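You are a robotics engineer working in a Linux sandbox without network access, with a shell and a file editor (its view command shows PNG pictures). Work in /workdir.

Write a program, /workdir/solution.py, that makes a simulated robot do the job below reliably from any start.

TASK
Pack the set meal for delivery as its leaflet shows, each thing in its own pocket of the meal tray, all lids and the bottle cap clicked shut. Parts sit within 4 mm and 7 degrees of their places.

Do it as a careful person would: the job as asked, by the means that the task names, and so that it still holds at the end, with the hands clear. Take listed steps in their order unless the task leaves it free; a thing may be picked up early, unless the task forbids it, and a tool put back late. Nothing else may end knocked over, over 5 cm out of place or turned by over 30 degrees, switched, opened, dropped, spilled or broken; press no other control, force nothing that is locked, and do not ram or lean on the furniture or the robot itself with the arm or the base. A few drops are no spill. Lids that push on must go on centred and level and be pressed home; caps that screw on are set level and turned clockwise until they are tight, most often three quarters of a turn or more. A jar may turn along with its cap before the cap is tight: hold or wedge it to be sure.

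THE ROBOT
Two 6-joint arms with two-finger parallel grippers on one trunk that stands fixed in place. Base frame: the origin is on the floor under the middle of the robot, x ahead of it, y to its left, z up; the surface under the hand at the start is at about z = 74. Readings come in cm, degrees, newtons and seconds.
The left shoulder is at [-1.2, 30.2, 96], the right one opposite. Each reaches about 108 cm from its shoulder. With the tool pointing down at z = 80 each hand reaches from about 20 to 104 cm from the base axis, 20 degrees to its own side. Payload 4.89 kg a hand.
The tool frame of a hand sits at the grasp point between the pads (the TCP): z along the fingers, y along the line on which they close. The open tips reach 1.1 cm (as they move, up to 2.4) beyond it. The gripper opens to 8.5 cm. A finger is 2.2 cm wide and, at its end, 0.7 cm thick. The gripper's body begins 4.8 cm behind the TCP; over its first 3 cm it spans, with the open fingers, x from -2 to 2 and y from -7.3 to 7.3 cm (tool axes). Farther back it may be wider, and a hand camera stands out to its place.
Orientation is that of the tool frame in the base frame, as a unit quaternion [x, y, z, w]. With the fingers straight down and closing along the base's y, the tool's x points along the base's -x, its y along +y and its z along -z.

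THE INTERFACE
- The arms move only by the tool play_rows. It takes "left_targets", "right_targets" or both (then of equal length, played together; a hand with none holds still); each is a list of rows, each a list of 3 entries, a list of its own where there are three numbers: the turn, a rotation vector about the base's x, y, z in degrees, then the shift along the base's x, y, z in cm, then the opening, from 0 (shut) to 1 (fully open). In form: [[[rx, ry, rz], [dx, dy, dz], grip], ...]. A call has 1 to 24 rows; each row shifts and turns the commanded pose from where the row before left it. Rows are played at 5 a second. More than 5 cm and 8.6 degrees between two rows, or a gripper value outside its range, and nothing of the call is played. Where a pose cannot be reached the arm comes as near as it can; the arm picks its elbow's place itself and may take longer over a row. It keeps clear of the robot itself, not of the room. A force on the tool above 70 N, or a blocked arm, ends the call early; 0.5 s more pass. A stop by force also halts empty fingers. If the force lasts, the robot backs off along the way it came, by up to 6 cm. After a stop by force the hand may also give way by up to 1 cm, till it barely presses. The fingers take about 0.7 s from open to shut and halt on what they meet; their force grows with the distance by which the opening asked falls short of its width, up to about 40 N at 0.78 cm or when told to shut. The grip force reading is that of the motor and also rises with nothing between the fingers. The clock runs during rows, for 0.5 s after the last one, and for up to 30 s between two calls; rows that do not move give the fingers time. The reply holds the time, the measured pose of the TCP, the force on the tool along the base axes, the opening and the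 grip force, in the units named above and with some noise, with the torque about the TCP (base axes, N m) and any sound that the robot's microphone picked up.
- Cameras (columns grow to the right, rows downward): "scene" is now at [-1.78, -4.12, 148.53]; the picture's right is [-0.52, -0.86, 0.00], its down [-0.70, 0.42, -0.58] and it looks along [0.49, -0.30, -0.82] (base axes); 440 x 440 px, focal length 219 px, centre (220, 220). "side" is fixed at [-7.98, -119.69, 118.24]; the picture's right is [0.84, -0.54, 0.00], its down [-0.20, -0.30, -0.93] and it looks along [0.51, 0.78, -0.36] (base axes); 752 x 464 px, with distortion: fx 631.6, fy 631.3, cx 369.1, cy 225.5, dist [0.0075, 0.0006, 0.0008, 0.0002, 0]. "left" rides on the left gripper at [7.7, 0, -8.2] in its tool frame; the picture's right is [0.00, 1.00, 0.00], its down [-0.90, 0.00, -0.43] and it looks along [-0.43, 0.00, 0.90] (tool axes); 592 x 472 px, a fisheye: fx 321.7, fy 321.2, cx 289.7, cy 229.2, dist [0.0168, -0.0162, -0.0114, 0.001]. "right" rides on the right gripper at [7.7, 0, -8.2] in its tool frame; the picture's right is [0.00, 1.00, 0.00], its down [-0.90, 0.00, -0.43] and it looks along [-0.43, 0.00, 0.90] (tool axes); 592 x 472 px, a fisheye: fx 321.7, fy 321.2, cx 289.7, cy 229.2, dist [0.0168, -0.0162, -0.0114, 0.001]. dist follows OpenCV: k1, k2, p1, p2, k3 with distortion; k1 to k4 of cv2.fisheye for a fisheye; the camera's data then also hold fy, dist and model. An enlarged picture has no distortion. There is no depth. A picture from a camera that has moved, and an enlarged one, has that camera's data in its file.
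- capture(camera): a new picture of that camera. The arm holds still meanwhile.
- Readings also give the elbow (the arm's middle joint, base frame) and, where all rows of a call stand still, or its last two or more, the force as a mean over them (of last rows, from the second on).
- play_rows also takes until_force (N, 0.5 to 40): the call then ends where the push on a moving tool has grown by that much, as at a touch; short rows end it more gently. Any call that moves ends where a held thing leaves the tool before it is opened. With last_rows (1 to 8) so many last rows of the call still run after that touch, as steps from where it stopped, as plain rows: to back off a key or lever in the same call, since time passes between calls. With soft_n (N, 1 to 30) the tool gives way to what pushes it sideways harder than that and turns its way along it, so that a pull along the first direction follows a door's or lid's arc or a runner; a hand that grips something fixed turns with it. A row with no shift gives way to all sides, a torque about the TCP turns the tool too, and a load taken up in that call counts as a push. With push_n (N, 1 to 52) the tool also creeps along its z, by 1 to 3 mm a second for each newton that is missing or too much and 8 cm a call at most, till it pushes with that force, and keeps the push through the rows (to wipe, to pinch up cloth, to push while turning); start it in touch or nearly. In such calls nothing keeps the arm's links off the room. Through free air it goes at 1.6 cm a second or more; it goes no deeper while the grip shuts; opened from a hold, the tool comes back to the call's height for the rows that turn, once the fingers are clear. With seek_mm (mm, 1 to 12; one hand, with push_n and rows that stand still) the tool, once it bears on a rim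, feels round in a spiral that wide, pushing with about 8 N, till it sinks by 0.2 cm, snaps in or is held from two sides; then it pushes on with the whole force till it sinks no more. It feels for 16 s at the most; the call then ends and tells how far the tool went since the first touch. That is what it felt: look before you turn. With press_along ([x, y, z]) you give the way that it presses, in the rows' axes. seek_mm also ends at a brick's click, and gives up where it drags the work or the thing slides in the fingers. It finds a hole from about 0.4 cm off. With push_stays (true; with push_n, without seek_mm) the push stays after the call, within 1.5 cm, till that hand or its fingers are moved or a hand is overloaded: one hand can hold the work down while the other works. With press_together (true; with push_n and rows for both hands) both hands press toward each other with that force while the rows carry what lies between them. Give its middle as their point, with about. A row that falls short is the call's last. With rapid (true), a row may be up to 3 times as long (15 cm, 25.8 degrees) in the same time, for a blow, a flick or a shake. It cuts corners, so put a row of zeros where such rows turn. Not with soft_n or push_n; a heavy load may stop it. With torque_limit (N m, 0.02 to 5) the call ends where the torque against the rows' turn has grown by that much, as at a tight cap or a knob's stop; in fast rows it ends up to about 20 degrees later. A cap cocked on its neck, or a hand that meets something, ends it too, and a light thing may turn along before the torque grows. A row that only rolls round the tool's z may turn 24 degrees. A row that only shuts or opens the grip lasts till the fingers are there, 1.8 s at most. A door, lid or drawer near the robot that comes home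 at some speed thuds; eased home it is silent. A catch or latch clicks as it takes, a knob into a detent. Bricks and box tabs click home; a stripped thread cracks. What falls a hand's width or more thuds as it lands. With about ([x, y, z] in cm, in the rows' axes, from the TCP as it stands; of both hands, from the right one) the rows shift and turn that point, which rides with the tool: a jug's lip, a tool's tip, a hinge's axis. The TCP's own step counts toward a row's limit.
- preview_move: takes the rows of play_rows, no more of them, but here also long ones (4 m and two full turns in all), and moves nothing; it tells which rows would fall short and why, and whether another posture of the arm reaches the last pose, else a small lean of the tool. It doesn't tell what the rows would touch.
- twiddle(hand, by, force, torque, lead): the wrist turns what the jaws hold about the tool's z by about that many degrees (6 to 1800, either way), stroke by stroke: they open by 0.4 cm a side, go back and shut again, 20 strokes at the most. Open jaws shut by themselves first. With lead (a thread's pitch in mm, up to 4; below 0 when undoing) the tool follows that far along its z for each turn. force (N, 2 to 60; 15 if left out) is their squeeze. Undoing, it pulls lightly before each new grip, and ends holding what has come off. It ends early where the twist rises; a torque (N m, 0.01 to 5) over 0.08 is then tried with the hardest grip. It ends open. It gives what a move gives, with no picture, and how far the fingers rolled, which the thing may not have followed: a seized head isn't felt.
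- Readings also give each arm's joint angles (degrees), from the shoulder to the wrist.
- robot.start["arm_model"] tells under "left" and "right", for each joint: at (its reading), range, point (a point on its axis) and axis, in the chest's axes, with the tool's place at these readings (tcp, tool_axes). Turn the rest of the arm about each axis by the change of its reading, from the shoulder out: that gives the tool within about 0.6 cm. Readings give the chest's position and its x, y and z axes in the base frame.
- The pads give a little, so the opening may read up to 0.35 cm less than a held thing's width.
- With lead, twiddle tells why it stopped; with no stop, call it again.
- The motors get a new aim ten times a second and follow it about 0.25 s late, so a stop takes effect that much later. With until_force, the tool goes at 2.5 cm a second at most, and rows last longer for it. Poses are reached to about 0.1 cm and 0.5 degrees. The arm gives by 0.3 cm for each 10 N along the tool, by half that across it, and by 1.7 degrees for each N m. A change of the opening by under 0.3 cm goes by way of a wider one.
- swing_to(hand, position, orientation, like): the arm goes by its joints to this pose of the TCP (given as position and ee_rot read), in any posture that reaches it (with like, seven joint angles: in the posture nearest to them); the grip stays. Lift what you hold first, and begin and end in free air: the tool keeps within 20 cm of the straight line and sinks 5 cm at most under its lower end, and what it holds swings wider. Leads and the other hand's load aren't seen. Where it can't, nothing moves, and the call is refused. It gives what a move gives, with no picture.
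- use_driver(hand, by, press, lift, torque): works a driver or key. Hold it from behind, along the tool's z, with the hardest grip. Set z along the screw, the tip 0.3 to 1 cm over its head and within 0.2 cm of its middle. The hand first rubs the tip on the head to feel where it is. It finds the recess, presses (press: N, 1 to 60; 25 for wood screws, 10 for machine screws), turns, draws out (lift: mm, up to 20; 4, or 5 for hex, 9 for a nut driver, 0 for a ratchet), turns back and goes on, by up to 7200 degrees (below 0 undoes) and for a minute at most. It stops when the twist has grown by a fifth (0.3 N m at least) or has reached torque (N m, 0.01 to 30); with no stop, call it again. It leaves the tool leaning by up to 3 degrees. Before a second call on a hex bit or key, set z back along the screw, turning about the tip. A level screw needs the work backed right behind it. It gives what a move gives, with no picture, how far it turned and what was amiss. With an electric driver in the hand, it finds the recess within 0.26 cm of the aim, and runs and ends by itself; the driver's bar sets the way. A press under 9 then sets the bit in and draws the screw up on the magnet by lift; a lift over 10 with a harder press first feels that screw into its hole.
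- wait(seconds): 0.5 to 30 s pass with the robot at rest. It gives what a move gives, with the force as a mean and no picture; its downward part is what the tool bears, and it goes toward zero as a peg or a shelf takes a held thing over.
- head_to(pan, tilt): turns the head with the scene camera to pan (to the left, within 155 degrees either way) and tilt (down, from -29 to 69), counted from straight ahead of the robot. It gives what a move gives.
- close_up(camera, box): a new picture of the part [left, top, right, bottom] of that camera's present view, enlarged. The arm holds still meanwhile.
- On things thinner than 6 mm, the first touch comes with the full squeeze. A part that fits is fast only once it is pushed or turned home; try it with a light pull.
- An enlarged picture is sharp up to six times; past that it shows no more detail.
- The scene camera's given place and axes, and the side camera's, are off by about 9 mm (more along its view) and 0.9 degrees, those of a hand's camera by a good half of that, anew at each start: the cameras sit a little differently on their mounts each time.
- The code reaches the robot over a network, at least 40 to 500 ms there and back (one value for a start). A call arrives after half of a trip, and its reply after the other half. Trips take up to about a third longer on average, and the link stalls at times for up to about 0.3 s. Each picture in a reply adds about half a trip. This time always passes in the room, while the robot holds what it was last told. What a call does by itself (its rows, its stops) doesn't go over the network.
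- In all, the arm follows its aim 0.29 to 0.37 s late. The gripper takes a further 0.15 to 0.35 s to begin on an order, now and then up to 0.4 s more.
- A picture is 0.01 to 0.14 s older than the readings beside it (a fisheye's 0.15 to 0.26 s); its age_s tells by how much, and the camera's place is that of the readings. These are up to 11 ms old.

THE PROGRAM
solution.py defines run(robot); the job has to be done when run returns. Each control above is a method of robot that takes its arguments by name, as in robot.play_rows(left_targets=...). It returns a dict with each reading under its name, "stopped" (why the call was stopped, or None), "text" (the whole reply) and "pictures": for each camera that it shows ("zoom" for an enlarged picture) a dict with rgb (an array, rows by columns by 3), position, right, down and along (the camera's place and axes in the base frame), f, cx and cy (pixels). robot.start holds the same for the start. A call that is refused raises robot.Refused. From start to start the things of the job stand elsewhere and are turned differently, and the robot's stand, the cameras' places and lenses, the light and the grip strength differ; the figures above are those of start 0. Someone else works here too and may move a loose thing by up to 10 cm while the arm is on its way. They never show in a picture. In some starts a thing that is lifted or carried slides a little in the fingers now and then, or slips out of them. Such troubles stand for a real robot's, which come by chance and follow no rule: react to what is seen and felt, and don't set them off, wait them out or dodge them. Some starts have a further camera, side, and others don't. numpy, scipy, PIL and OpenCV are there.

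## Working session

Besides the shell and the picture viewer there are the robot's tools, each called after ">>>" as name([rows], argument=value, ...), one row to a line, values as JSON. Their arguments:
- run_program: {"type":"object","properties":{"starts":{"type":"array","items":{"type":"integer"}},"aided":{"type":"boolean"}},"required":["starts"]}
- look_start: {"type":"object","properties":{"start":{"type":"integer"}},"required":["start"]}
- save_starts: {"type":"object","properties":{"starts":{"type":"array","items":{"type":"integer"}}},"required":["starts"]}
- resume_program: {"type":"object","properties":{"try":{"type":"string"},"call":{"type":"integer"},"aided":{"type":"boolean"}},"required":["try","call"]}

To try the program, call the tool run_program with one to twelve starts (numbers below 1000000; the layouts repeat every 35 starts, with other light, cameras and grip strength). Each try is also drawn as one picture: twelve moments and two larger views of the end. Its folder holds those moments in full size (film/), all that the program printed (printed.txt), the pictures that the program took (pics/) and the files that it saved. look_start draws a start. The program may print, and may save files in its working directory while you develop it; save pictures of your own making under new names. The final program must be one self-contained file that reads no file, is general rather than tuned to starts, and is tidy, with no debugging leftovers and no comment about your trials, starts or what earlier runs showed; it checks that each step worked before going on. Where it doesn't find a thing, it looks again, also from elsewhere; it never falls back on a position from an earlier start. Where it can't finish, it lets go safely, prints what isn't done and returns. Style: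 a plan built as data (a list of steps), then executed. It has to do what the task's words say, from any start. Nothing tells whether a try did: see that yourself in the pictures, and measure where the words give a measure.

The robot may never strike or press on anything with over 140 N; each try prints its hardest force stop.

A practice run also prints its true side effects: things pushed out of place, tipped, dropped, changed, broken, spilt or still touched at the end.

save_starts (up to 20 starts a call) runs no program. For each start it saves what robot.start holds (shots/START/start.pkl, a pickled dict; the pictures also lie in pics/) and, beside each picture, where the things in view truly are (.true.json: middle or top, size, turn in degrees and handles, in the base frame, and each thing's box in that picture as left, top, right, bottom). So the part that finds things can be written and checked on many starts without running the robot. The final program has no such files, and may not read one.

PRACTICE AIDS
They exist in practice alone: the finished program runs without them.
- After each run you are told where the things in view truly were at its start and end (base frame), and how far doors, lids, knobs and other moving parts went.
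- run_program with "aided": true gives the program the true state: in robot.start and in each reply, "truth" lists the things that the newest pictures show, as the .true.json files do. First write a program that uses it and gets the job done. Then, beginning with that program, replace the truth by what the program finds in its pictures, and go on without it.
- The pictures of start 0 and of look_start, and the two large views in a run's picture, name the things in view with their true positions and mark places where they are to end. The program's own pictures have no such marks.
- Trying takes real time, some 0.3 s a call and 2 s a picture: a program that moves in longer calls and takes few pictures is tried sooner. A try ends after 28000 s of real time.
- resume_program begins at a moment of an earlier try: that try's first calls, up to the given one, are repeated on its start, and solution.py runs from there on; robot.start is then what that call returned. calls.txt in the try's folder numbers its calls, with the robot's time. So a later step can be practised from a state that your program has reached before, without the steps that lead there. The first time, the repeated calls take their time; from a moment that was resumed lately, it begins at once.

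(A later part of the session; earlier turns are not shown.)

View /workdir/runs/027_start21/film.png

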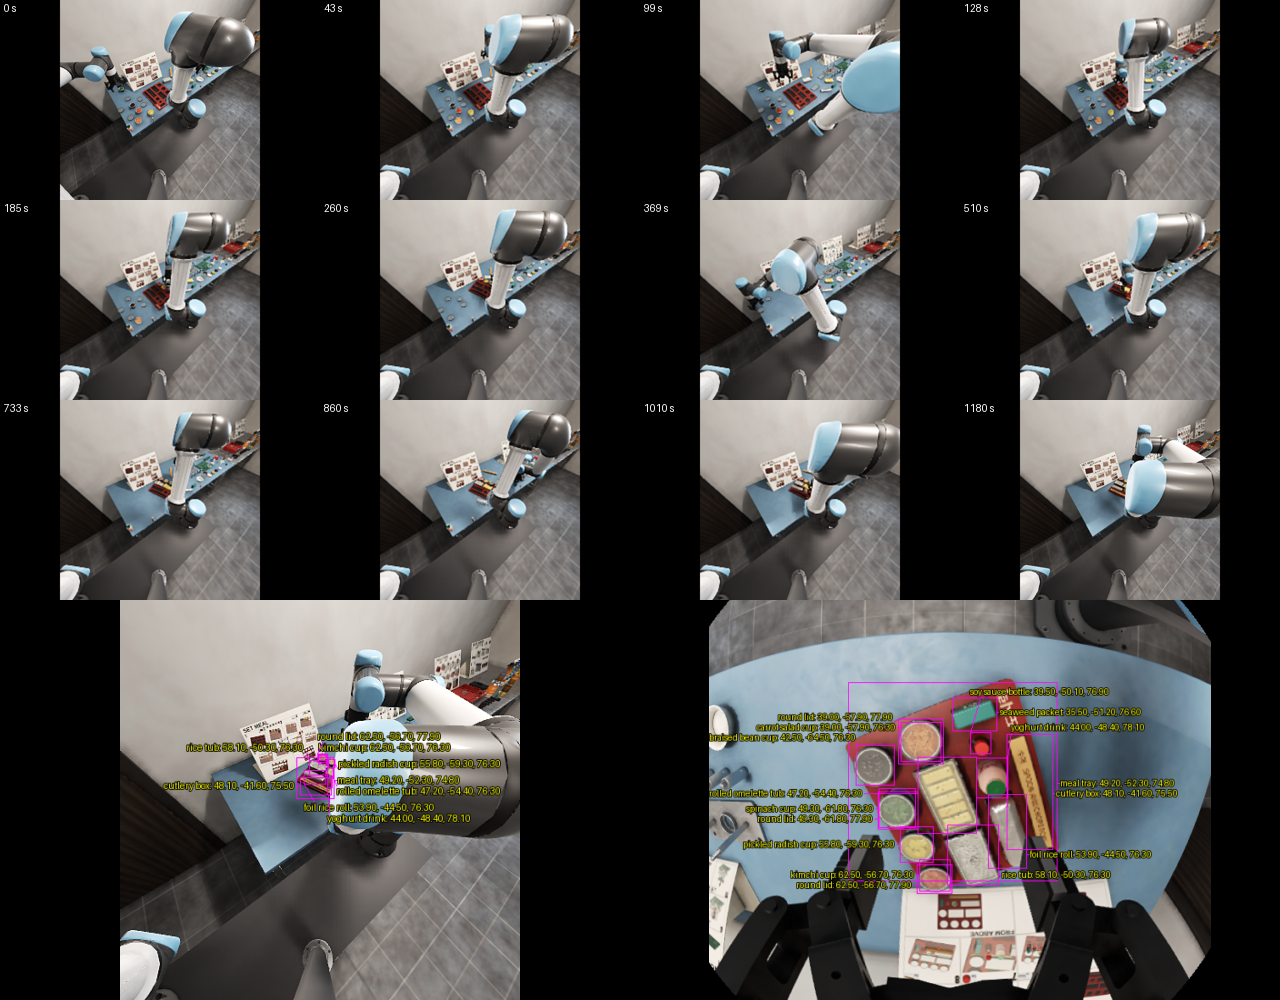

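View /workdir/runs/027_start22/film.png

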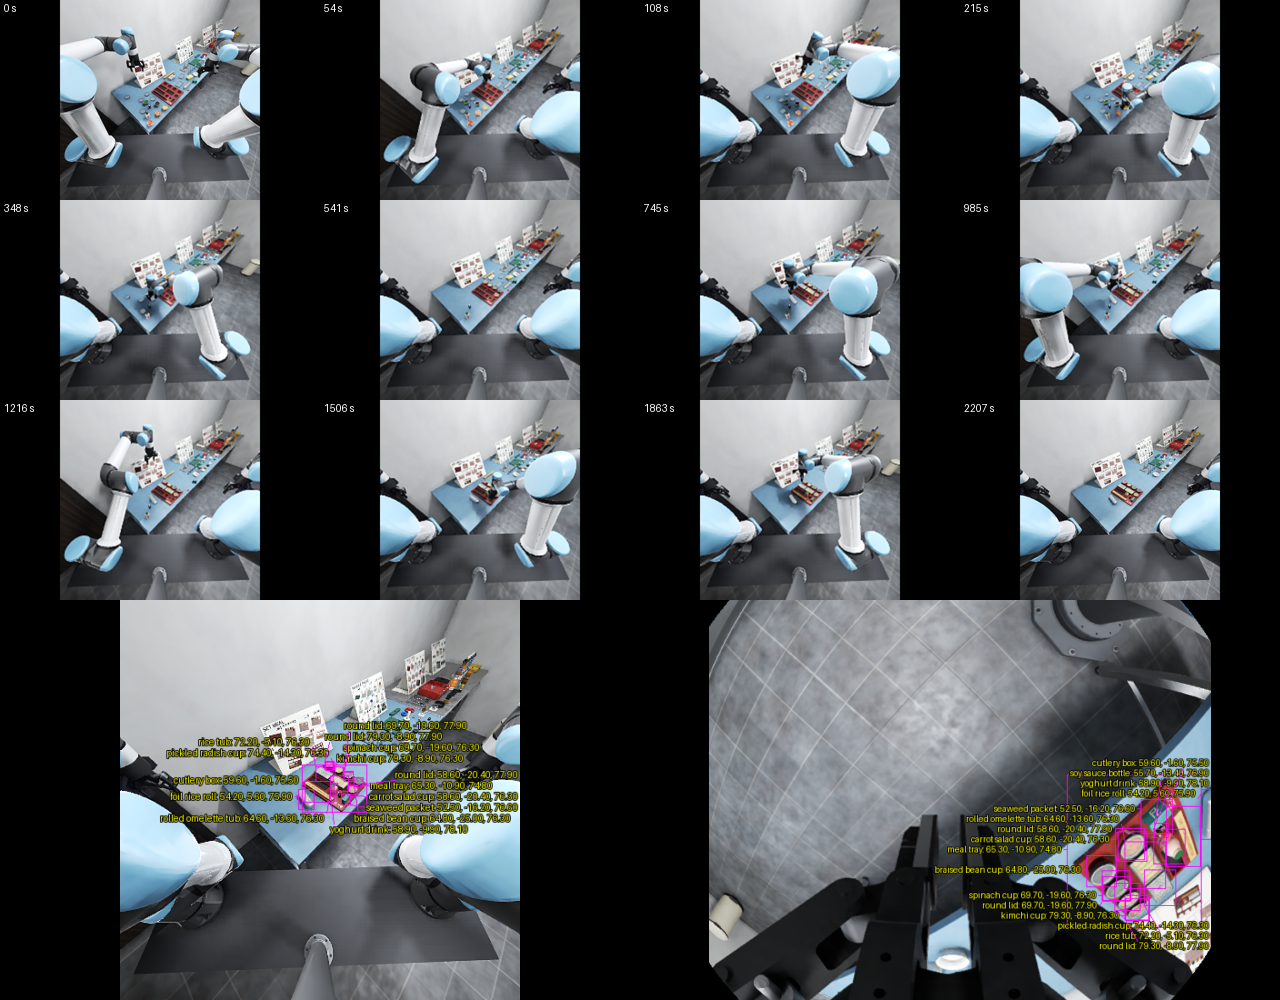

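```bash
cd /workdir && cat build.sh an.sh fl.sh; cat src/z_dbg.py; ls; ls runs/027_start22/pics | wc -l; cat runs/027_start22/pics/$(ls runs/027_start22/pics | grep json | head -20 | tail -1)
```

```text
cd /workdir; cat src/[a-h]_*.py src/z_dbg.py > core.py; cp core.py solution.py; [ -n "$1" ] && cat src/z_$1.py >> solution.py; true
# anomalies of a batch
for r in runs/$1_start*; do echo "## $r"; awk '
/^==/{step=$2" "$3" "$4" "$5; n=0; head=$0; if ($0~/RELAY|slide/) print substr($0,1,110)}
/^  hover/{n++; if(n==2) print "  again:",substr(head,1,100)}
/^  sought/{print "  ",step,substr($0,1,60)}
/^!!/{print substr($0,1,120)}
/SLID/{print "  ",step,substr($0,3,12),substr($0,index($0,"slid"))}
/^  pick|^  placed/{f=$0; sub(/.*fit /,"",f); if (f+0<0.3) print "  weak",step,substr($0,1,70)}
' $r/log.txt; done
grep -E '^!!.*\]|fallen #|rescue|^      truth \[|tray sought|^  tray \[ ?-?([1-9]|0\.[5-9])|^  tray \[[^]]* -?([1-9]|0\.[5-9])[0-9.]* *\]' runs/$1/log.txt | sed 's/ T \[.*//; s/about \[[^]]*\] //' | cut -c1-${2:-190}


import pickle, time
np.set_printoptions(precision=2, suppress=True, linewidth=200)
LOG, SHOTS, STATE = [], [], {}
NM = {'kimchi cup':'kimchi','pickled radish cup':'radish','spinach cup':'spinach','braised bean cup':'beans','carrot salad cup':'carrot','rice tub':'rice','rolled omelette tub':'omelette','foil rice roll':'roll','yoghurt drink':'yoghurt','soy sauce bottle':'soy','seaweed packet':'seaweed','cutlery box':'cutlery','round lid':'cup lid'}
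def note(*a):
    LOG.append(' '.join(str(round(x, 2)) if isinstance(x, float) else str(x) for x in a))
def odd(r, arguments):
    STATE['calls'] = STATE.get('calls', 0) + 1
    extra = [l[:260] for l in r['text'].split('\n') if l.strip() and not l.startswith(('left_', 'right_', 'chest', 'head', 'time_s', 'truth')) and 'joints allow a turn' not in l]
    extra = [l for l in extra if not l.startswith('stopped in')]
    if extra or (r['stopped'] and 'as much as was asked' not in r['stopped']): note('     >', r['time_s'], (r['stopped'] or '').replace('the force on the tool changed by as much as was asked', 'touch').split('; the commanded')[0], extra)
def keep(arm, reply):
    picture = reply['pictures'][arm.hand]
    SHOTS.append(dict(hand=arm.hand, pic={k: v for k, v in picture.items() if k != 'rgb'}, jpg=cv2.imencode('.jpg', picture['rgb'], [cv2.IMWRITE_JPEG_QUALITY, 97, cv2.IMWRITE_JPEG_SAMPLING_FACTOR, cv2.IMWRITE_JPEG_SAMPLING_FACTOR_444])[1],
                      place=arm.pose.place, axes=arm.pose.axes, width=arm.width, mount=arm.mount, cast=arm.cast, tags=[], truth=reply.get('truth'), t=arm.link.reading['time_s']))
def plain(t): return dict(kind=t.kind.name, xy=t.xy.copy(), yaw=t.yaw, foot=t.foot, score=t.score)
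def tag_held(view, kind, pose, firm, score, slid, better):
    T = view.tool.inverse()
    d = lambda p, q: np.r_[(T @ q).place - (T @ p).place, Rotation.from_matrix((T @ q).axes @ (T @ p).axes.T).as_rotvec(degrees=True)]
    note('  held #%d' % (len(SHOTS) - 1), d(pose, firm), round(score, 2), 'slid', d(pose, slid), round(better, 2), 'w', view.opening, 'SLID' * (better > SLID_GAIN * score + 0.02))
    if not SHOTS: return
    SHOTS[-1]['tags'].append(('held', kind.name, (pose.place, pose.axes), (firm.place, firm.axes), (slid.place, slid.axes)))
    for t in SHOTS[-1]['truth'] or []:
        if NM.get(t['name']) == kind.name and length(np.array(t['centre']) - pose.place) < 6:
            note('      truth held', (np.array(t['centre']) - pose.carry(np.array([0, 0, kind.height / 2]))) @ view.tool.axes, 'tilt', t['tilt'])
def tag(what, *a):
    n = len(SHOTS) - 1
    SHOTS[-1]['tags'].append((what, plain(a[0]), plain(a[1])))
    more = ''
    for t in SHOTS[-1]['truth'] or []:
        if length(np.array(t['centre'][:2]) - a[1].xy) < 1.5 and NM.get(t['name']) == a[1].kind.name:
            more = '| truth %s %s tilt %s z %s' % (np.array(t['centre'][:2]) - a[1].xy, round(wrap(t['yaw'] - a[1].yaw, 90), 1) if a[1].kind.width else '', t['tilt'], t['foot_top_z'][0])
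    note(' ', what, '#%d' % n, a[1].xy, a[1].xy - a[0].xy, round(a[1].yaw - a[0].yaw, 2), 'fit', round(a[1].score, 2), more)
def tag_fallen(kind, n, centre, known, fits, lying, match):
    P = lambda p: (p.place, p.axes)
    if not SHOTS: return
    SHOTS[-1]['tags'].append(('fallen', kind.name, n, centre, [plain(t) for t in known], [(a, b, P(p)) for a, b, p in fits], lying and P(lying), match))
    tilt = lambda p: round(float(np.degrees(np.arccos(np.clip(p.axes[2, 2], -1, 1)))))
    mid = lambda p: p.carry(np.array([0, 0, kind.height / 2]))
    note('  fallen #%d' % (len(SHOTS) - 1), kind.name, 'about', centre, [(round(float(a / max(b, 1e-6)), 2), round(b, 2), mid(p).round(1).tolist(), tilt(p)) for a, b, p in fits[:2]], lying and ('lying', round(match, 2), mid(lying).round(1).tolist(), tilt(lying)))
    for s in SHOTS[-n:]:
        T = [t for t in s['truth'] or [] if NM.get(t['name']) == kind.name and length(np.array(t['centre'][:2]) - centre) < 20 and all(length(k.xy - t['centre'][:2]) > 1 for k in known if k.kind is kind)]
        if T: note('      truth', [(t['centre'], t['tilt'], t['yaw']) for t in T]); break
def felt(what, arm, goal):
    r = arm.link.reading
    note('  ' + what, (arm.pose.place - goal.place), 'yaw %.2f' % wrap(arm.pose.yaw - goal.yaw), 'F', arm.force, 'T', r[arm.hand + '_wrist_torque'], 'clicks', arm.link.clicks)
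def dump_room(packer):
    r = packer.room
    STATE['room'] = dict(tray=(r.tray.xy, r.tray.yaw), centre=r.grid.centre, heights=r.heights, depth=r.depth, loose=[plain(t) for t in r.loose], n=len(SHOTS),
                         mounts={a.hand: a.mount for a in packer.arms}, casts={a.hand: a.cast for a in packer.arms}, cal={a.hand: a.calibrated for a in packer.arms})
_run = run
def run(robot):
    t0 = time.time(); c0 = time.process_time()
    try:
        _run(robot)
    except Exception:
        import traceback; note(traceback.format_exc()); print(traceback.format_exc()[-600:])
    finally:
        note('real %.0f s cpu %.0f s, %d pictures, %d calls' % (time.time() - t0, time.process_time() - c0, len(SHOTS), STATE.get('calls', 0)))
        open('log.txt', 'w').write('\n'.join(LOG) + '\n')
        pickle.dump(dict(shots=SHOTS, **STATE), open('shots.pkl', 'wb'))
        print(LOG[-1], 'troubles', sum(l.startswith('!!') for l in LOG))
__pycache__
an.sh
build.sh
core.py
dev.py
ed.py
final.py
final.sh
fl.sh
held.pkl
lg.sh
lint.py
mont.py
old
pics
rings.pkl
runs
sh.py
shots
solution.py
src
start0
t1.py
t2.py
t3.py
t4.py
t5.py
t6.py
t_bias.py
t_c2.py
t_c3.py
t_col.py
t_crop.py
t_fall.py
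t_fall0.py
t_fall2.py
t_far.py
t_far2.py
t_far3.py
t_far4.py
t_far5.py
t_far6.py
t_far7.py
t_feat.py
t_fill.py
t_find.py
t_fit.py
t_ghost.py
t_h2.py
t_h3.py
t_h4.py
t_h5.py
t_held.py
t_hol.py
t_hull.py
t_lid2.py
t_mos.py
t_mos2.py
t_moved.py
t_plan.py
t_r2.py
t_reg.py
t_resc.py
t_ring.py
t_ring2.py
t_roll.py
t_roll2.py
t_route.py
t_sea.py
t_seek.py
t_show.py
t_slides.py
t_soy.py
t_st2.py
t_stat.py
t_stray.py
t_tr3.py
t_tray.py
t_var.py
t_var2.py
t_z.py
truth.py
xlib.py
484
{"position": [86.12, 10.11, 114.57], "right": [0.8427, -0.5383, 0.0015], "down": [-0.5383, -0.8427, 0.0016], "along": [0.0004, -0.0022, -1.0], "f": 321.7, "cx": 289.7, "cy": 229.2, "fy": 321.2, "dist": [0.0168, -0.0162, -0.0114, 0.001], "model": "fisheye", "age_s": 0.222}
```

```bash
cd /workdir && cat mont.py; cat t_show.py | head -60; ls runs/027_start22/pics | grep png | tr '\n' ' '; echo; grep -n capture runs/027_start22/calls.txt | awk '{print $2}' | tr '\n' ' '
```

```text
import sys,cv2,numpy as np
def mont(files,out,cols=3,scale=1.0,labels=True):
    ims=[]
    for f in files:
        im=cv2.imread(f) if isinstance(f,str) else f
        if im is None: continue
        if scale!=1: im=cv2.resize(im,None,fx=scale,fy=scale,interpolation=cv2.INTER_AREA if scale<1 else cv2.INTER_CUBIC)
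        im=im.copy()
        if labels and isinstance(f,str): cv2.putText(im,f[-32:],(3,14),0,0.45,(0,255,255),1)
        ims.append(im)
    h=max(i.shape[0] for i in ims);w=max(i.shape[1] for i in ims)
    rows=(len(ims)+cols-1)//cols
    M=np.zeros((rows*h,cols*w,3),np.uint8)
    for k,i in enumerate(ims):
        M[k//cols*h:k//cols*h+i.shape[0],k%cols*w:k%cols*w+i.shape[1]]=i
    cv2.imwrite(out,M)
if __name__=='__main__':
    mont(sys.argv[4:],sys.argv[1],int(sys.argv[2]),float(sys.argv[3]))
import sys; from sh import *
d=load(sys.argv[1]); idx=[int(i) for i in sys.argv[2].split(',')]; cols=int(sys.argv[3]) if len(sys.argv)>3 else 2
k=float(sys.argv[4]) if len(sys.argv)>4 else 1
ims=[cv2.resize(cv2.imdecode(d['shots'][i]['jpg'],1),None,fx=k,fy=k,interpolation=cv2.INTER_AREA) for i in idx]
sheet(ims,cols,'/tmp/a.png',idx)
for i in idx:
    s=d['shots'][i]; print(i,s['hand'],s['t'],s['place'],[ (t['name'],t['centre'],t['tilt'],t['yaw']) for t in s['truth'] or [] if len(sys.argv)>5 and sys.argv[5] in t['name']])
000_left.png 000_right.png 000_scene.png 000_side.png 006_right.png 008_right.png 011_right.png 015_right.png 018_right.png 024_left.png 027_left.png 029_left.png 033_left.png 036_left.png 039_left.png 041_left.png 044_left.png 049_left.png 056_right.png 058_right.png 061_right.png 065_right.png 067_right.png 069_right.png 076_left.png 083_left.png 090_left.png 096_right.png 101_right.png 109_right.png 115_left.png 123_left.png 131_left.png 134_left.png 139_left.png 147_left.png 153_right.png 160_right.png 165_right.png 167_right.png 173_right.png 182_right.png 187_left.png 195_left.png 201_left.png 203_left.png 207_left.png 209_left.png 216_right.png 220_left.png 227_left.png 232_left.png 235_left.png 243_left.png 249_left.png 251_left.png 257_left.png 262_left.png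 268_right.png 273_right.png 281_right.png 283_right.png 290_right.png 298_right.png 300_right.png 306_right.png 312_right.png 315_right.png 320_right.png 326_right.png 328_right.png 336_right.png 338_right.png 340_right.png 342_right.png 344_right.png 346_right.png 349_right.png 351_right.png 353_right.png 355_right.png 357_right.png 359_right.png 367_right.png 369_right.png 371_right.png 373_right.png 375_right.png 378_right.png 381_right.png 383_right.png 385_right.png 387_right.png 390_right.png 392_right.png 394_right.png 400_left.png 402_left.png 406_left.png 408_left.png 410_left.png 412_left.png 414_left.png 417_left.png 420_left.png 422_left.png 424_left.png 426_left.png 428_left.png 432_left.png 434_left.png 436_left.png 438_left.png 440_left.png 443_left.png 445_left.png 447_left.png 450_left.png 452_left.png 465_right.png 468_right.png 470_right.png 472_right.png 474_right.png 490_right.png 492_right.png 494_right.png 496_right.png 498_right.png 511_left.png 513_left.png 515_left.png 517_left.png 519_left.png 522_left.png 524_left.png 526_left.png 529_left.png 531_left.png 544_right.png 546_right.png 548_right.png 550_right.png 553_right.png 556_right.png 558_right.png 560_right.png 562_right.png 564_right.png 576_right.png 578_right.png 580_right.png 582_right.png 584_right.png 594_left.png 599_left.png 605_left.png 607_left.png 613_left.png 618_left.png 622_right.png 629_right.png 638_right.png 644_right.png 647_right.png 652_right.png 657_right.png 659_right.png 666_right.png 676_right.png 680_right.png 682_right.png 684_right.png 686_right.png 688_right.png 691_right.png 693_right.png 695_right.png 699_left.png 701_left.png 703_left.png 706_left.png 708_left.png 710_left.png 716_right.png 723_right.png 725_right.png 727_right.png 729_right.png 731_right.png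 733_right.png 735_right.png 737_right.png 739_right.png 741_right.png 743_right.png 745_right.png 752_right.png 755_right.png 757_right.png 759_right.png 761_right.png 772_right.png 774_right.png 776_right.png 778_right.png 780_right.png 791_right.png 793_right.png 795_right.png 797_right.png 799_right.png 809_right.png 811_right.png 813_right.png 815_right.png 817_right.png 828_right.png 830_right.png 832_right.png 834_right.png 836_right.png 839_right.png 841_right.png 843_right.png 845_right.png 847_right.png 858_right.png 860_right.png 862_right.png 865_right.png 867_right.png 877_right.png 879_right.png 881_right.png 883_right.png 885_right.png 895_right.png 897_right.png 899_right.png 901_right.png 903_right.png 
13.6 18.3 22.2 31.5 35.6 49.4 54.2 58.0 67.3 71.4 77.6 80.3 82.9 94.1 110.2 113.1 118.4 129.7 132.8 135.5 168.3 184.0 193.5 210.3 221.1 232.2 246.3 260.4 272.2 276.0 287.5 297.9 316.3 328.8 337.7 341.9 353.0 365.4 379.1 393.4 403.5 408.2 415.6 419.9 436.6 449.6 464.0 472.2 479.2 496.6 505.8 510.6 522.3 530.7 549.5 561.6 572.5 577.2 592.5 603.1 607.7 619.8 628.4 633.0 645.4 654.4 658.9 673.6 678.9 684.0 688.0 693.3 698.7 702.8 708.4 713.6 717.5 723.0 728.4 746.4 750.3 754.2 758.2 762.1 783.2 787.2 791.1 795.1 799.1 820.5 823.2 826.0 839.7 842.4 855.1 860.2 864.2 868.1 872.1 876.1 901.0 905.0 909.0 913.0 917.0 938.0 941.9 945.9 949.8 953.8 973.5 977.5 981.5 985.4 989.4 1034.8 1038.7 1042.7 1046.7 1050.6 1108.6 1112.6 1116.5 1120.5 1124.4 1168.5 1172.5 1176.5 1180.4 1184.4 1204.7 1208.6 1212.6 1216.5 1220.5 1265.9 1269.8 1273.8 1277.8 1281.7 1303.3 1307.3 1311.2 1315.2 1319.1 1355.2 1359.3 1363.2 1367.2 1371.2 1409.3 1420.9 1429.8 1433.3 1445.1 1454.2 1469.4 1483.8 1514.8 1523.7 1530.7 1540.5 1548.5 1553.7 1569.7 1583.5 1591.9 1594.7 1597.5 1600.6 1603.4 1614.2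 1617.1 1621.3 1634.4 1637.1 1640.7 1652.0 1656.6 1659.3 1678.6 1689.7 1695.2 1700.3 1704.5 1709.9 1715.1 1719.3 1724.7 1729.9 1733.9 1739.1 1744.2 1762.5 1766.4 1770.4 1774.3 1778.3 1815.3 1819.3 1823.2 1827.1 1831.1 1867.1 1871.0 1875.0 1879.0 1883.0 1918.2 1922.2 1926.1 1930.1 1934.0 1968.5 1972.5 1976.5 1980.4 1984.4 2004.8 2008.7 2012.7 2016.6 2020.6 2056.6 2060.6 2064.6 2068.5 2072.5 2108.0 2112.0 2116.0 2119.9 2123.9 2159.3 2163.3 2167.3 2171.2 2175.2 
```

```bash
cd /workdir && ls runs/027_start21/pics | grep png | tr '\n' ' '; echo; grep -n capture runs/027_start21/calls.txt | awk '{print $2}' | tr '\n' ' '
```

```text
000_left.png 000_right.png 000_scene.png 000_side.png 007_right.png 010_right.png 012_right.png 016_right.png 019_right.png 021_right.png 024_right.png 026_right.png 029_right.png 033_right.png 036_right.png 038_right.png 041_right.png 044_right.png 046_right.png 050_right.png 058_right.png 070_right.png 072_right.png 080_right.png 091_right.png 095_right.png 105_right.png 116_right.png 118_right.png 124_right.png 133_right.png 136_right.png 144_right.png 146_right.png 148_right.png 151_right.png 161_right.png 164_right.png 172_right.png 179_right.png 183_right.png 190_right.png 199_right.png 201_right.png 209_right.png 215_right.png 219_right.png 235_right.png 243_right.png 247_right.png 253_right.png 264_right.png 266_right.png 269_right.png 271_right.png 275_right.png 277_right.png 283_right.png 294_right.png 296_right.png 303_right.png 313_right.png 315_right.png 326_right.png 328_right.png 330_right.png 332_right.png 334_right.png 348_right.png 350_right.png 353_right.png 355_right.png 357_right.png 371_right.png 373_right.png 375_right.png 377_right.png 379_right.png 393_right.png 395_right.png 397_right.png 399_right.png 402_right.png 405_right.png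 412_right.png 421_right.png 423_right.png 430_right.png 432_right.png 443_right.png 452_right.png 465_right.png 470_right.png 480_right.png 482_right.png 491_right.png 499_right.png 501_right.png 507_right.png 516_right.png 518_right.png 524_right.png 535_right.png 537_right.png 545_right.png 555_right.png 557_right.png 563_right.png 565_right.png 567_right.png 569_right.png 571_right.png 574_right.png 577_right.png 584_right.png 587_right.png 589_right.png 591_right.png 593_right.png 595_right.png 597_right.png 599_right.png 601_right.png 603_right.png 605_right.png 609_right.png 611_right.png 613_right.png 615_right.png 617_right.png 620_right.png 627_right.png 633_right.png 
14.0 18.7 22.4 31.4 35.4 40.2 42.8 45.3 50.2 60.9 63.5 66.2 68.7 74.1 76.6 102.7 116.9 129.8 134.4 146.8 159.6 168.4 185.4 198.6 203.2 215.9 226.7 231.8 245.7 250.0 255.0 259.9 272.8 278.0 293.8 303.4 311.5 326.4 337.3 341.8 355.3 363.7 370.9 395.6 406.1 413.1 427.9 440.1 443.7 450.8 453.4 460.5 465.8 478.5 491.4 497.1 509.9 523.0 528.0 549.8 553.6 557.4 561.2 565.0 605.0 608.8 612.6 616.4 620.6 661.5 665.4 669.2 673.0 676.9 717.8 721.6 725.5 729.3 733.1 751.5 764.4 774.1 777.0 787.9 795.7 822.1 847.1 873.4 883.3 896.8 902.1 919.2 930.0 934.4 946.7 960.4 964.6 976.4 993.2 998.1 1011.5 1023.6 1027.9 1041.9 1047.4 1052.6 1056.9 1062.4 1067.6 1076.3 1086.2 1092.1 1094.8 1097.3 1100.3 1102.9 1106.5 1109.5 1112.5 1116.1 1119.7 1127.9 1133.5 1136.1 1139.1 1141.7 1154.0 1167.3 1175.8 
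```

```bash
cd /workdir && P=runs/027_start21/pics; python mont.py /tmp/a.png 4 0.6 $(for n in 007 050 058 070 080 091 105 116 124 133 136 144 146 148 151 161; do echo $P/${n}_right.png; done); P=runs/027_start22/pics; python mont.py /tmp/b.png 3 0.8 $(for n in 326 328 336 338 340 342 344 346 349; do echo $P/${n}_right.png; done)
```

```text
(no output)
```

View /tmp/a.png

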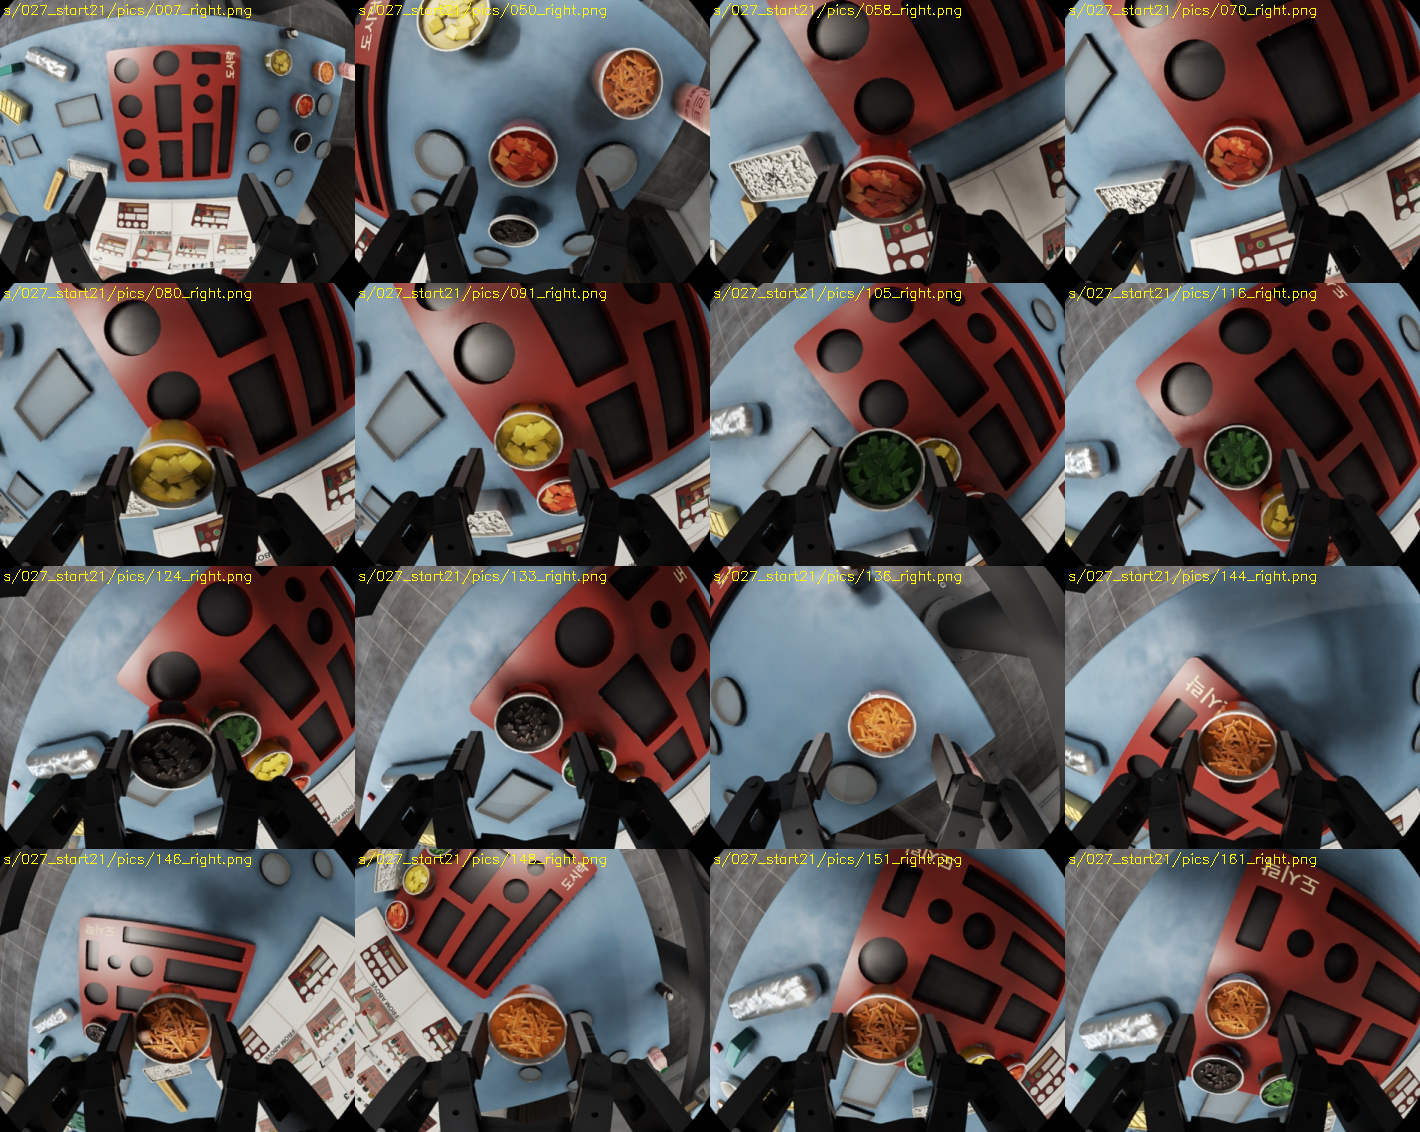

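View /tmp/b.png

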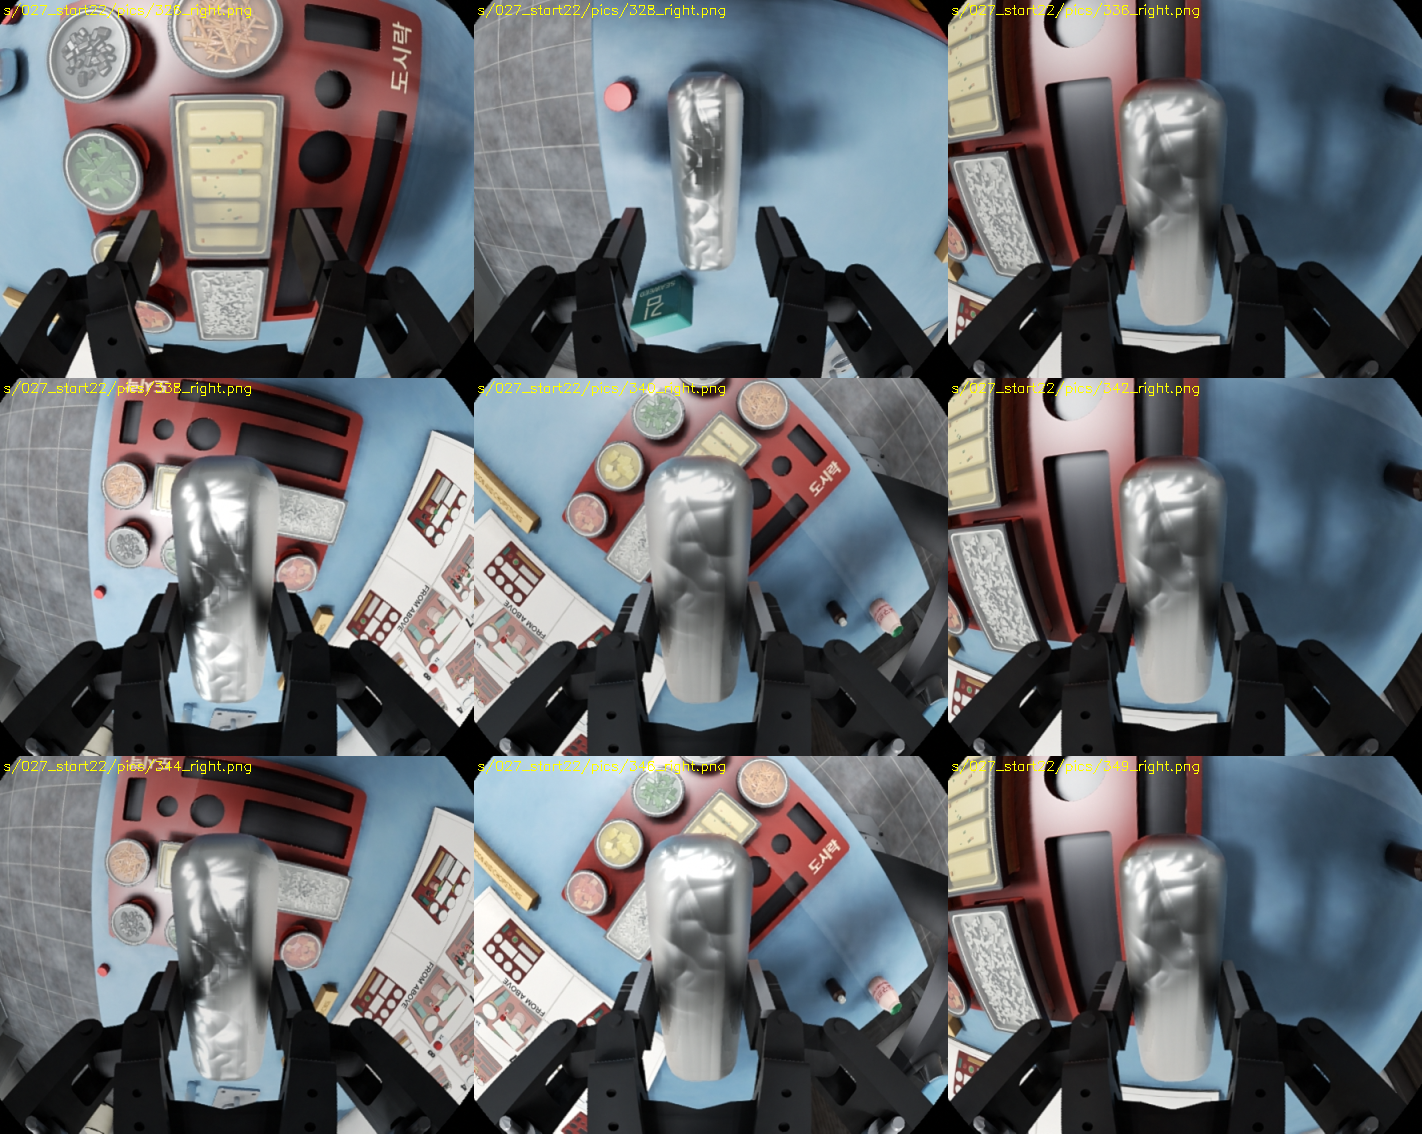

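```bash
cd /workdir && cat sh.py; cat t_tr3.py; cat t_reg.py; cat ed.py; cat /tmp/tidy.py 2>/dev/null | head -20; ls runs | tr '\n' ' '; du -sh runs; df -h . | tail -1
```

```text
"""load shots of a run; helpers"""
import pickle, numpy as np, cv2, sys
from core import *
def load(run):
    return pickle.load(open(f'runs/{run}/shots.pkl','rb'))
def mk(s, mount=None, cast=None):
    pic=dict(s['pic']); pic['rgb']=cv2.imdecode(s['jpg'],1)
    return View({'pictures':{s['hand']:pic}}, s['hand'], Pose(s['place'],s['axes']), s['width'], s['mount'] if mount is None else mount, s['cast'] if cast is None else cast)
def thing(d): return Thing(KINDS[d['kind']], d['xy'], d['yaw'], d['foot'], d['score'])
def crop(v, pts, size=420, pad=14, draw=(), box=None):
    px=v.project(pts); lo=px.min(0)-pad; hi=px.max(0)+pad
    lo=np.maximum(lo,0); hi=np.minimum(hi,[591,471])
    if box is not None: lo,hi=np.array(box[:2],float),np.array(box[2:],float)
    if np.isscalar(size): size=(size,size)
    k=min(size[0]/(hi-lo)[0], size[1]/(hi-lo)[1]); c=(lo+hi)/2
    M=np.array([[k,0,size[0]/2-k*c[0]],[0,k,size[1]/2-k*c[1]]])
    im=cv2.warpAffine(np.ascontiguousarray(v.picture['rgb']),M,tuple(size),flags=cv2.INTER_CUBIC)
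    for p,col in draw:
        for q in v.project(p)*k+M[:,2]:
            if np.all(np.abs(q)<5000): cv2.circle(im,tuple(np.round(q*16).astype(int)),14,col,-1,cv2.LINE_AA,4)
    return im
def ringpts(kind,pose,step=0.4):
    return np.vstack([pose.carry(lift3(outline(r.length,r.width,r.corner,step)[0],r.z)) for r in kind.rings])
def sheet(ims,cols,path,labels=None):
    for i,im in enumerate(ims):
        if labels: cv2.putText(im,str(labels[i]),(4,14),0,0.45,(255,255,0),1)
    while len(ims)%cols: ims.append(np.zeros_like(ims[0]))
    cv2.imwrite(path,np.vstack([np.hstack(ims[i:i+cols]) for i in range(0,len(ims),cols)])[...,::-1])
"""per-direction agreement of the tray fit at the held shots, as it is and with the tray believed to be elsewhere"""
import sys,glob,re; from sh import *
import core
np.set_printoptions(precision=2,suppress=True,linewidth=170)
def shares(view,tray):
    index,rays,_=tray_edges(view,tray,0.15)
    ok=np.abs(tray_misfit(view,tray,index,rays))<0.1
    steps=np.linspace(-0.3,0.3,16)
    away=(TRAY_NORMALS*(tray.to_local(view.place[:2])-TRAY_POINTS)).sum(1)>0
    al=np.flatnonzero(ON_POCKET|away)
    seen=view.sample(lift3(tray.to_base(TRAY_POINTS[al,None]+TRAY_NORMALS[al,None]*steps[:,None]),tray.top))[1][:,steps>-0.1].all(1)
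    a=(TRAY_NORMALS[index[ok]]**2).sum(0); b=(TRAY_NORMALS[al[seen]]**2).sum(0)
    return a,b
out=[]
for run in sorted(glob.glob('runs/024_*')+glob.glob('runs/020_*')):
    d=load(run[5:]); R=Room(Tray(d['room']['tray'][0],d['room']['tray'][1],75.6)); step=None; steps={}
    done=[]
    for l in open(run+'/log.txt'):
        m=re.match(r'== (.*?) (into its pocket|onto (\w+))',l)
        if m: step=Step(m[1],m[3] or '')
        m=re.match(r'  held #(\d+)',l)
        if m: steps[int(m[1])]=(step,list(done))
        if l.startswith('  placed') and step not in done: done.append(step)
    for i,(step,done) in steps.items():
        s=d['shots'][i]; T=[t for t in s['truth'] or [] if t['name']=='meal tray']
        if not T: continue
        tg=[t for t in s['tags'] if t[0]=='held'][0]
        true=Tray(np.array(T[0]['centre'][:2]),R.tray.yaw+wrap(T[0]['yaw']-R.tray.yaw) if abs(wrap(T[0]['yaw']-R.tray.yaw))>0.8 else R.tray.yaw,75.6)
        row=[]
        for off in ((0,0),(0.8,0),(0,0.8),(-1.5,0),(0,-1.5)):
            Q=copy(R); Q.tray=Tray(true.to_base(np.array(off)),true.yaw,75.6); Q.done=[x for x in done if x!=step]
            v=mk(s); v.hide(KINDS[tg[1]],Pose(*tg[4]),0.1)
            for t in Q.packed: v.hide(t.kind,t.pose,0.05)
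            tray,_,share,count=fit_tray([v],Q.tray,Q.seat(step).xy)
            a,b=(1,1),(1,1)
            row.append((length(tray.xy-true.xy),share,count,*a,*b))
        out.append((run[5:],i,step.kind,np.array(row)))
pickle.dump(out,open('/tmp/tr3.pkl','wb')); print(len(out))
import sys,pickle,importlib.util,numpy as np,cv2
np.set_printoptions(precision=3,suppress=True,linewidth=200)
spec=importlib.util.spec_from_file_location('m',sys.argv[1]); m=importlib.util.module_from_spec(spec); sys.modules['m']=m; spec.loader.exec_module(m)
def mk(s,mount=None,cast=None):
    pic=dict(s['pic']); pic['rgb']=cv2.imdecode(s['jpg'],1)
    return m.View({'pictures':{s['hand']:pic}},s['hand'],m.Pose(s['place'],s['axes']),s['width'],s['mount'] if mount is None else mount,s['cast'] if cast is None else cast)
d=pickle.load(open('runs/024_start185/shots.pkl','rb')); r=d['room']
V=[mk(s,r['mounts'][s['hand']],r['casts'][s['hand']]) for s in d['shots'][:r['n']]]
R=m.Room(m.Tray(r['tray'][0],r['tray'][1],75.6)); R.trace_table(V)
t=m.fit_tray(V[:5],R.tray,mount=np.zeros(6),spans=(1.2,0.8,0.5,0.25,0.15,0.15)); print(t[0].xy,t[1:])
P=m.Packer.__new__(m.Packer); P.room=R; P.spot(V,R.tray.xy,60); print([(t.kind.name,t.xy.tolist(),round(t.score,3)) for t in R.loose])
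R.carve(V,[np.array([6,42]),np.array([6,-42])]); print(R.distances.sum())
for i,s in enumerate(d['shots']):
    for tg in s['tags']:
        if tg[0]=='held' and i%3==0: p,sc=m.fit_held(mk(s),m.KINDS[tg[1]],m.Pose(*tg[2])); print(i,p.place,round(sc,3))
        if tg[0]=='fallen' and i<90: p,sc=m.find_fallen([mk(x) for x in d['shots'][i-4:i+1]],m.KINDS[tg[1]],tg[3],R.loose[:4]); print(i,p.place,p.axes[2],round(sc,3))
d=pickle.load(open('runs/023_start143/shots.pkl','rb'))
for i,s in enumerate(d['shots']):
    for tg in s['tags']:
        if tg[0]=='fallen' and tg[1]=='cap' and i%2: p,sc=m.find_fallen([mk(x) for x in d['shots'][i-4:i+1]],m.KINDS[tg[1]],tg[3],[]); print(i,p.place,p.axes[2],round(sc,3))
def sub(path, old, new, count=1):
    s=open(path).read()
    assert old in s, (path, old[:60])
    open(path,'w').write(s.replace(old,new,count))
def between(path, a, b, new):
    s=open(path).read()
    i=s.index(a); j=s.index(b,i) if b else len(s)
    open(path,'w').write(s[:i]+new+s[j:])
import sys,glob; sys.path.insert(0,'/workdir')
def rep(old,new):
    hits=[p for p in glob.glob('/workdir/src/[a-h]_*.py') if old in open(p).read()]
    assert len(hits)==1 and open(hits[0]).read().count(old)==1,(old[:70],hits)
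    s=open(hits[0]).read(); open(hits[0],'w').write(s.replace(old,new))
003_start1 004_start1 005_start1 006_start1 007_start3 008_start10 008_start16 008_start3 009_start0 009_start17 010_start11 010_start13 010_start15 010_start19 010_start4 010_start45 010_start6 010_start9 011_start1 011_start13 012_start1 012_start13 013_start1 014_start1 014_start11 014_start16 014_start19 014_start4 014_start9 015_start0 015_start1 015_start16 015_start17 015_start2 015_start9 016_start38 016_start40 016_start41 016_start42 016_start43 016_start47 017_start10 018_start10 018_start13 018_start14 018_start15 018_start18 018_start19 019_start45 019_start80 020_start115 020_start73 020_start74 020_start76 020_start77 020_start78 021_start108 021_start109 021_start113 021_start150 022_start106 022_start107 022_start110 022_start114 022_start116 022_start117 023_start140 023_start143 023_start146 023_start153 024_start180 024_start185 024_start186 024_start187 024_start191 024_start194 025_start177 025_start183 025_start190 025_start192 026_start215 026_start222 027_start20 027_start21 027_start22 027_start23 027_start24 4.2G	runs
/dev/vda        252G  5.8G   76G   8% /
```

```bash
cd /workdir && grep -n "#dbg" src/*.py | cut -c1-260
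```

```text
src/d_find.py:290:    tag_held(view, kind, pose, firm, score, slid, better)  #dbg
src/d_find2.py:131:    tag_fallen(kind, len(views), centre, known, sorted(fits, key=lambda f: -f[0]), *(lying[0] if lying else (None, 0)))  #dbg
src/e_arm.py:29:        odd(self.reading, arguments)  #dbg
src/e_arm.py:192:        keep(self, reply)  #dbg
src/h_work.py:72:            note('tray', tray.xy, tray.yaw, score)  #dbg
src/h_work.py:90:        note('calibrated', arm.hand, tray.xy, tray.yaw, arm.mount, share)  #dbg
src/h_work.py:141:        note('spotted', [(t.kind.name, t.xy.round(1).tolist(), round(t.score, 2)) for t in room.loose], 'lacking', [k.name for k in self.lacking()])  #dbg
src/h_work.py:170:        dump_room(self)  #dbg
src/h_work.py:200:        note('  tray', tray.xy - room.tray.xy, round(tray.yaw - room.tray.yaw, 2), round(share, 2), count)  #dbg
src/h_work.py:212:                note('!! tray sought', tray.xy - room.tray.xy, round(tray.yaw - room.tray.yaw, 2), round(share, 2), count)  #dbg
src/h_work.py:224:        tag('pick', thing, seen)  #dbg
src/h_work.py:234:        note('== slide', thing.kind.name, arm.hand, pose.place, pose.yaw, pose.lean, shift)  #dbg
src/h_work.py:241:                felt('touched', arm, pose)  #dbg
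src/h_work.py:243:            felt('slid', arm, pose)  #dbg
src/h_work.py:267:            note('  gripped', arm.width, grasp.span, arm.force, (goal.inverse() @ arm.pose).place)  #dbg
src/h_work.py:308:        if step.onto: tag('below', room.seat(Step(step.onto)), below)  #dbg
src/h_work.py:330:        felt('hover', arm, goal)  #dbg
src/h_work.py:332:        felt('lowered', arm, goal)  #dbg
src/h_work.py:335:            felt('sought', arm, goal)  #dbg
src/h_work.py:340:                    felt('pressed', arm, goal)  #dbg
src/h_work.py:363:        tag('placed', seat, seen)  #dbg
src/h_work.py:374:        note('  set down at', stop.xy, stop.yaw)  #dbg
src/h_work.py:377:        felt('set down', arm, goal)  #dbg
src/h_work.py:400:            note('!!', trouble, arm.pose.place, arm.width)  #dbg
src/h_work.py:423:        note('== clear', seat.kind.name, 'from', thing.kind.name)  #dbg
src/h_work.py:441:            note('  strays', [s.round(1).tolist() for s in standing + room.strays(views, kind, centre)])  #dbg
src/h_work.py:455:        note('  rescue', arm.hand, goal.place, 'yaw %.0f lean %.0f roll %.2f' % (goal.yaw, goal.lean, goal.axes[2, 1]), load.span, opening, 'AS IT RESTS' * (load.kind is not kind))  #dbg
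src/h_work.py:465:        arm.look()  #dbg
src/h_work.py:469:        felt('rescued w %.2f' % arm.width, arm, goal)  #dbg
src/h_work.py:475:            arm.look()  #dbg
src/h_work.py:502:        note('==', step, 'RELAY' * (not direct), arm.hand, 'lean %.0f' % grasp.pose.lean, 'turn %.0f' % grasp.pose.yaw, grasp.pose.place, 'cost %.2f' % grasp.cost, 't', self.link.reading['time_s'])  #dbg
src/h_work.py:530:                note('!!', trouble)  #dbg
```

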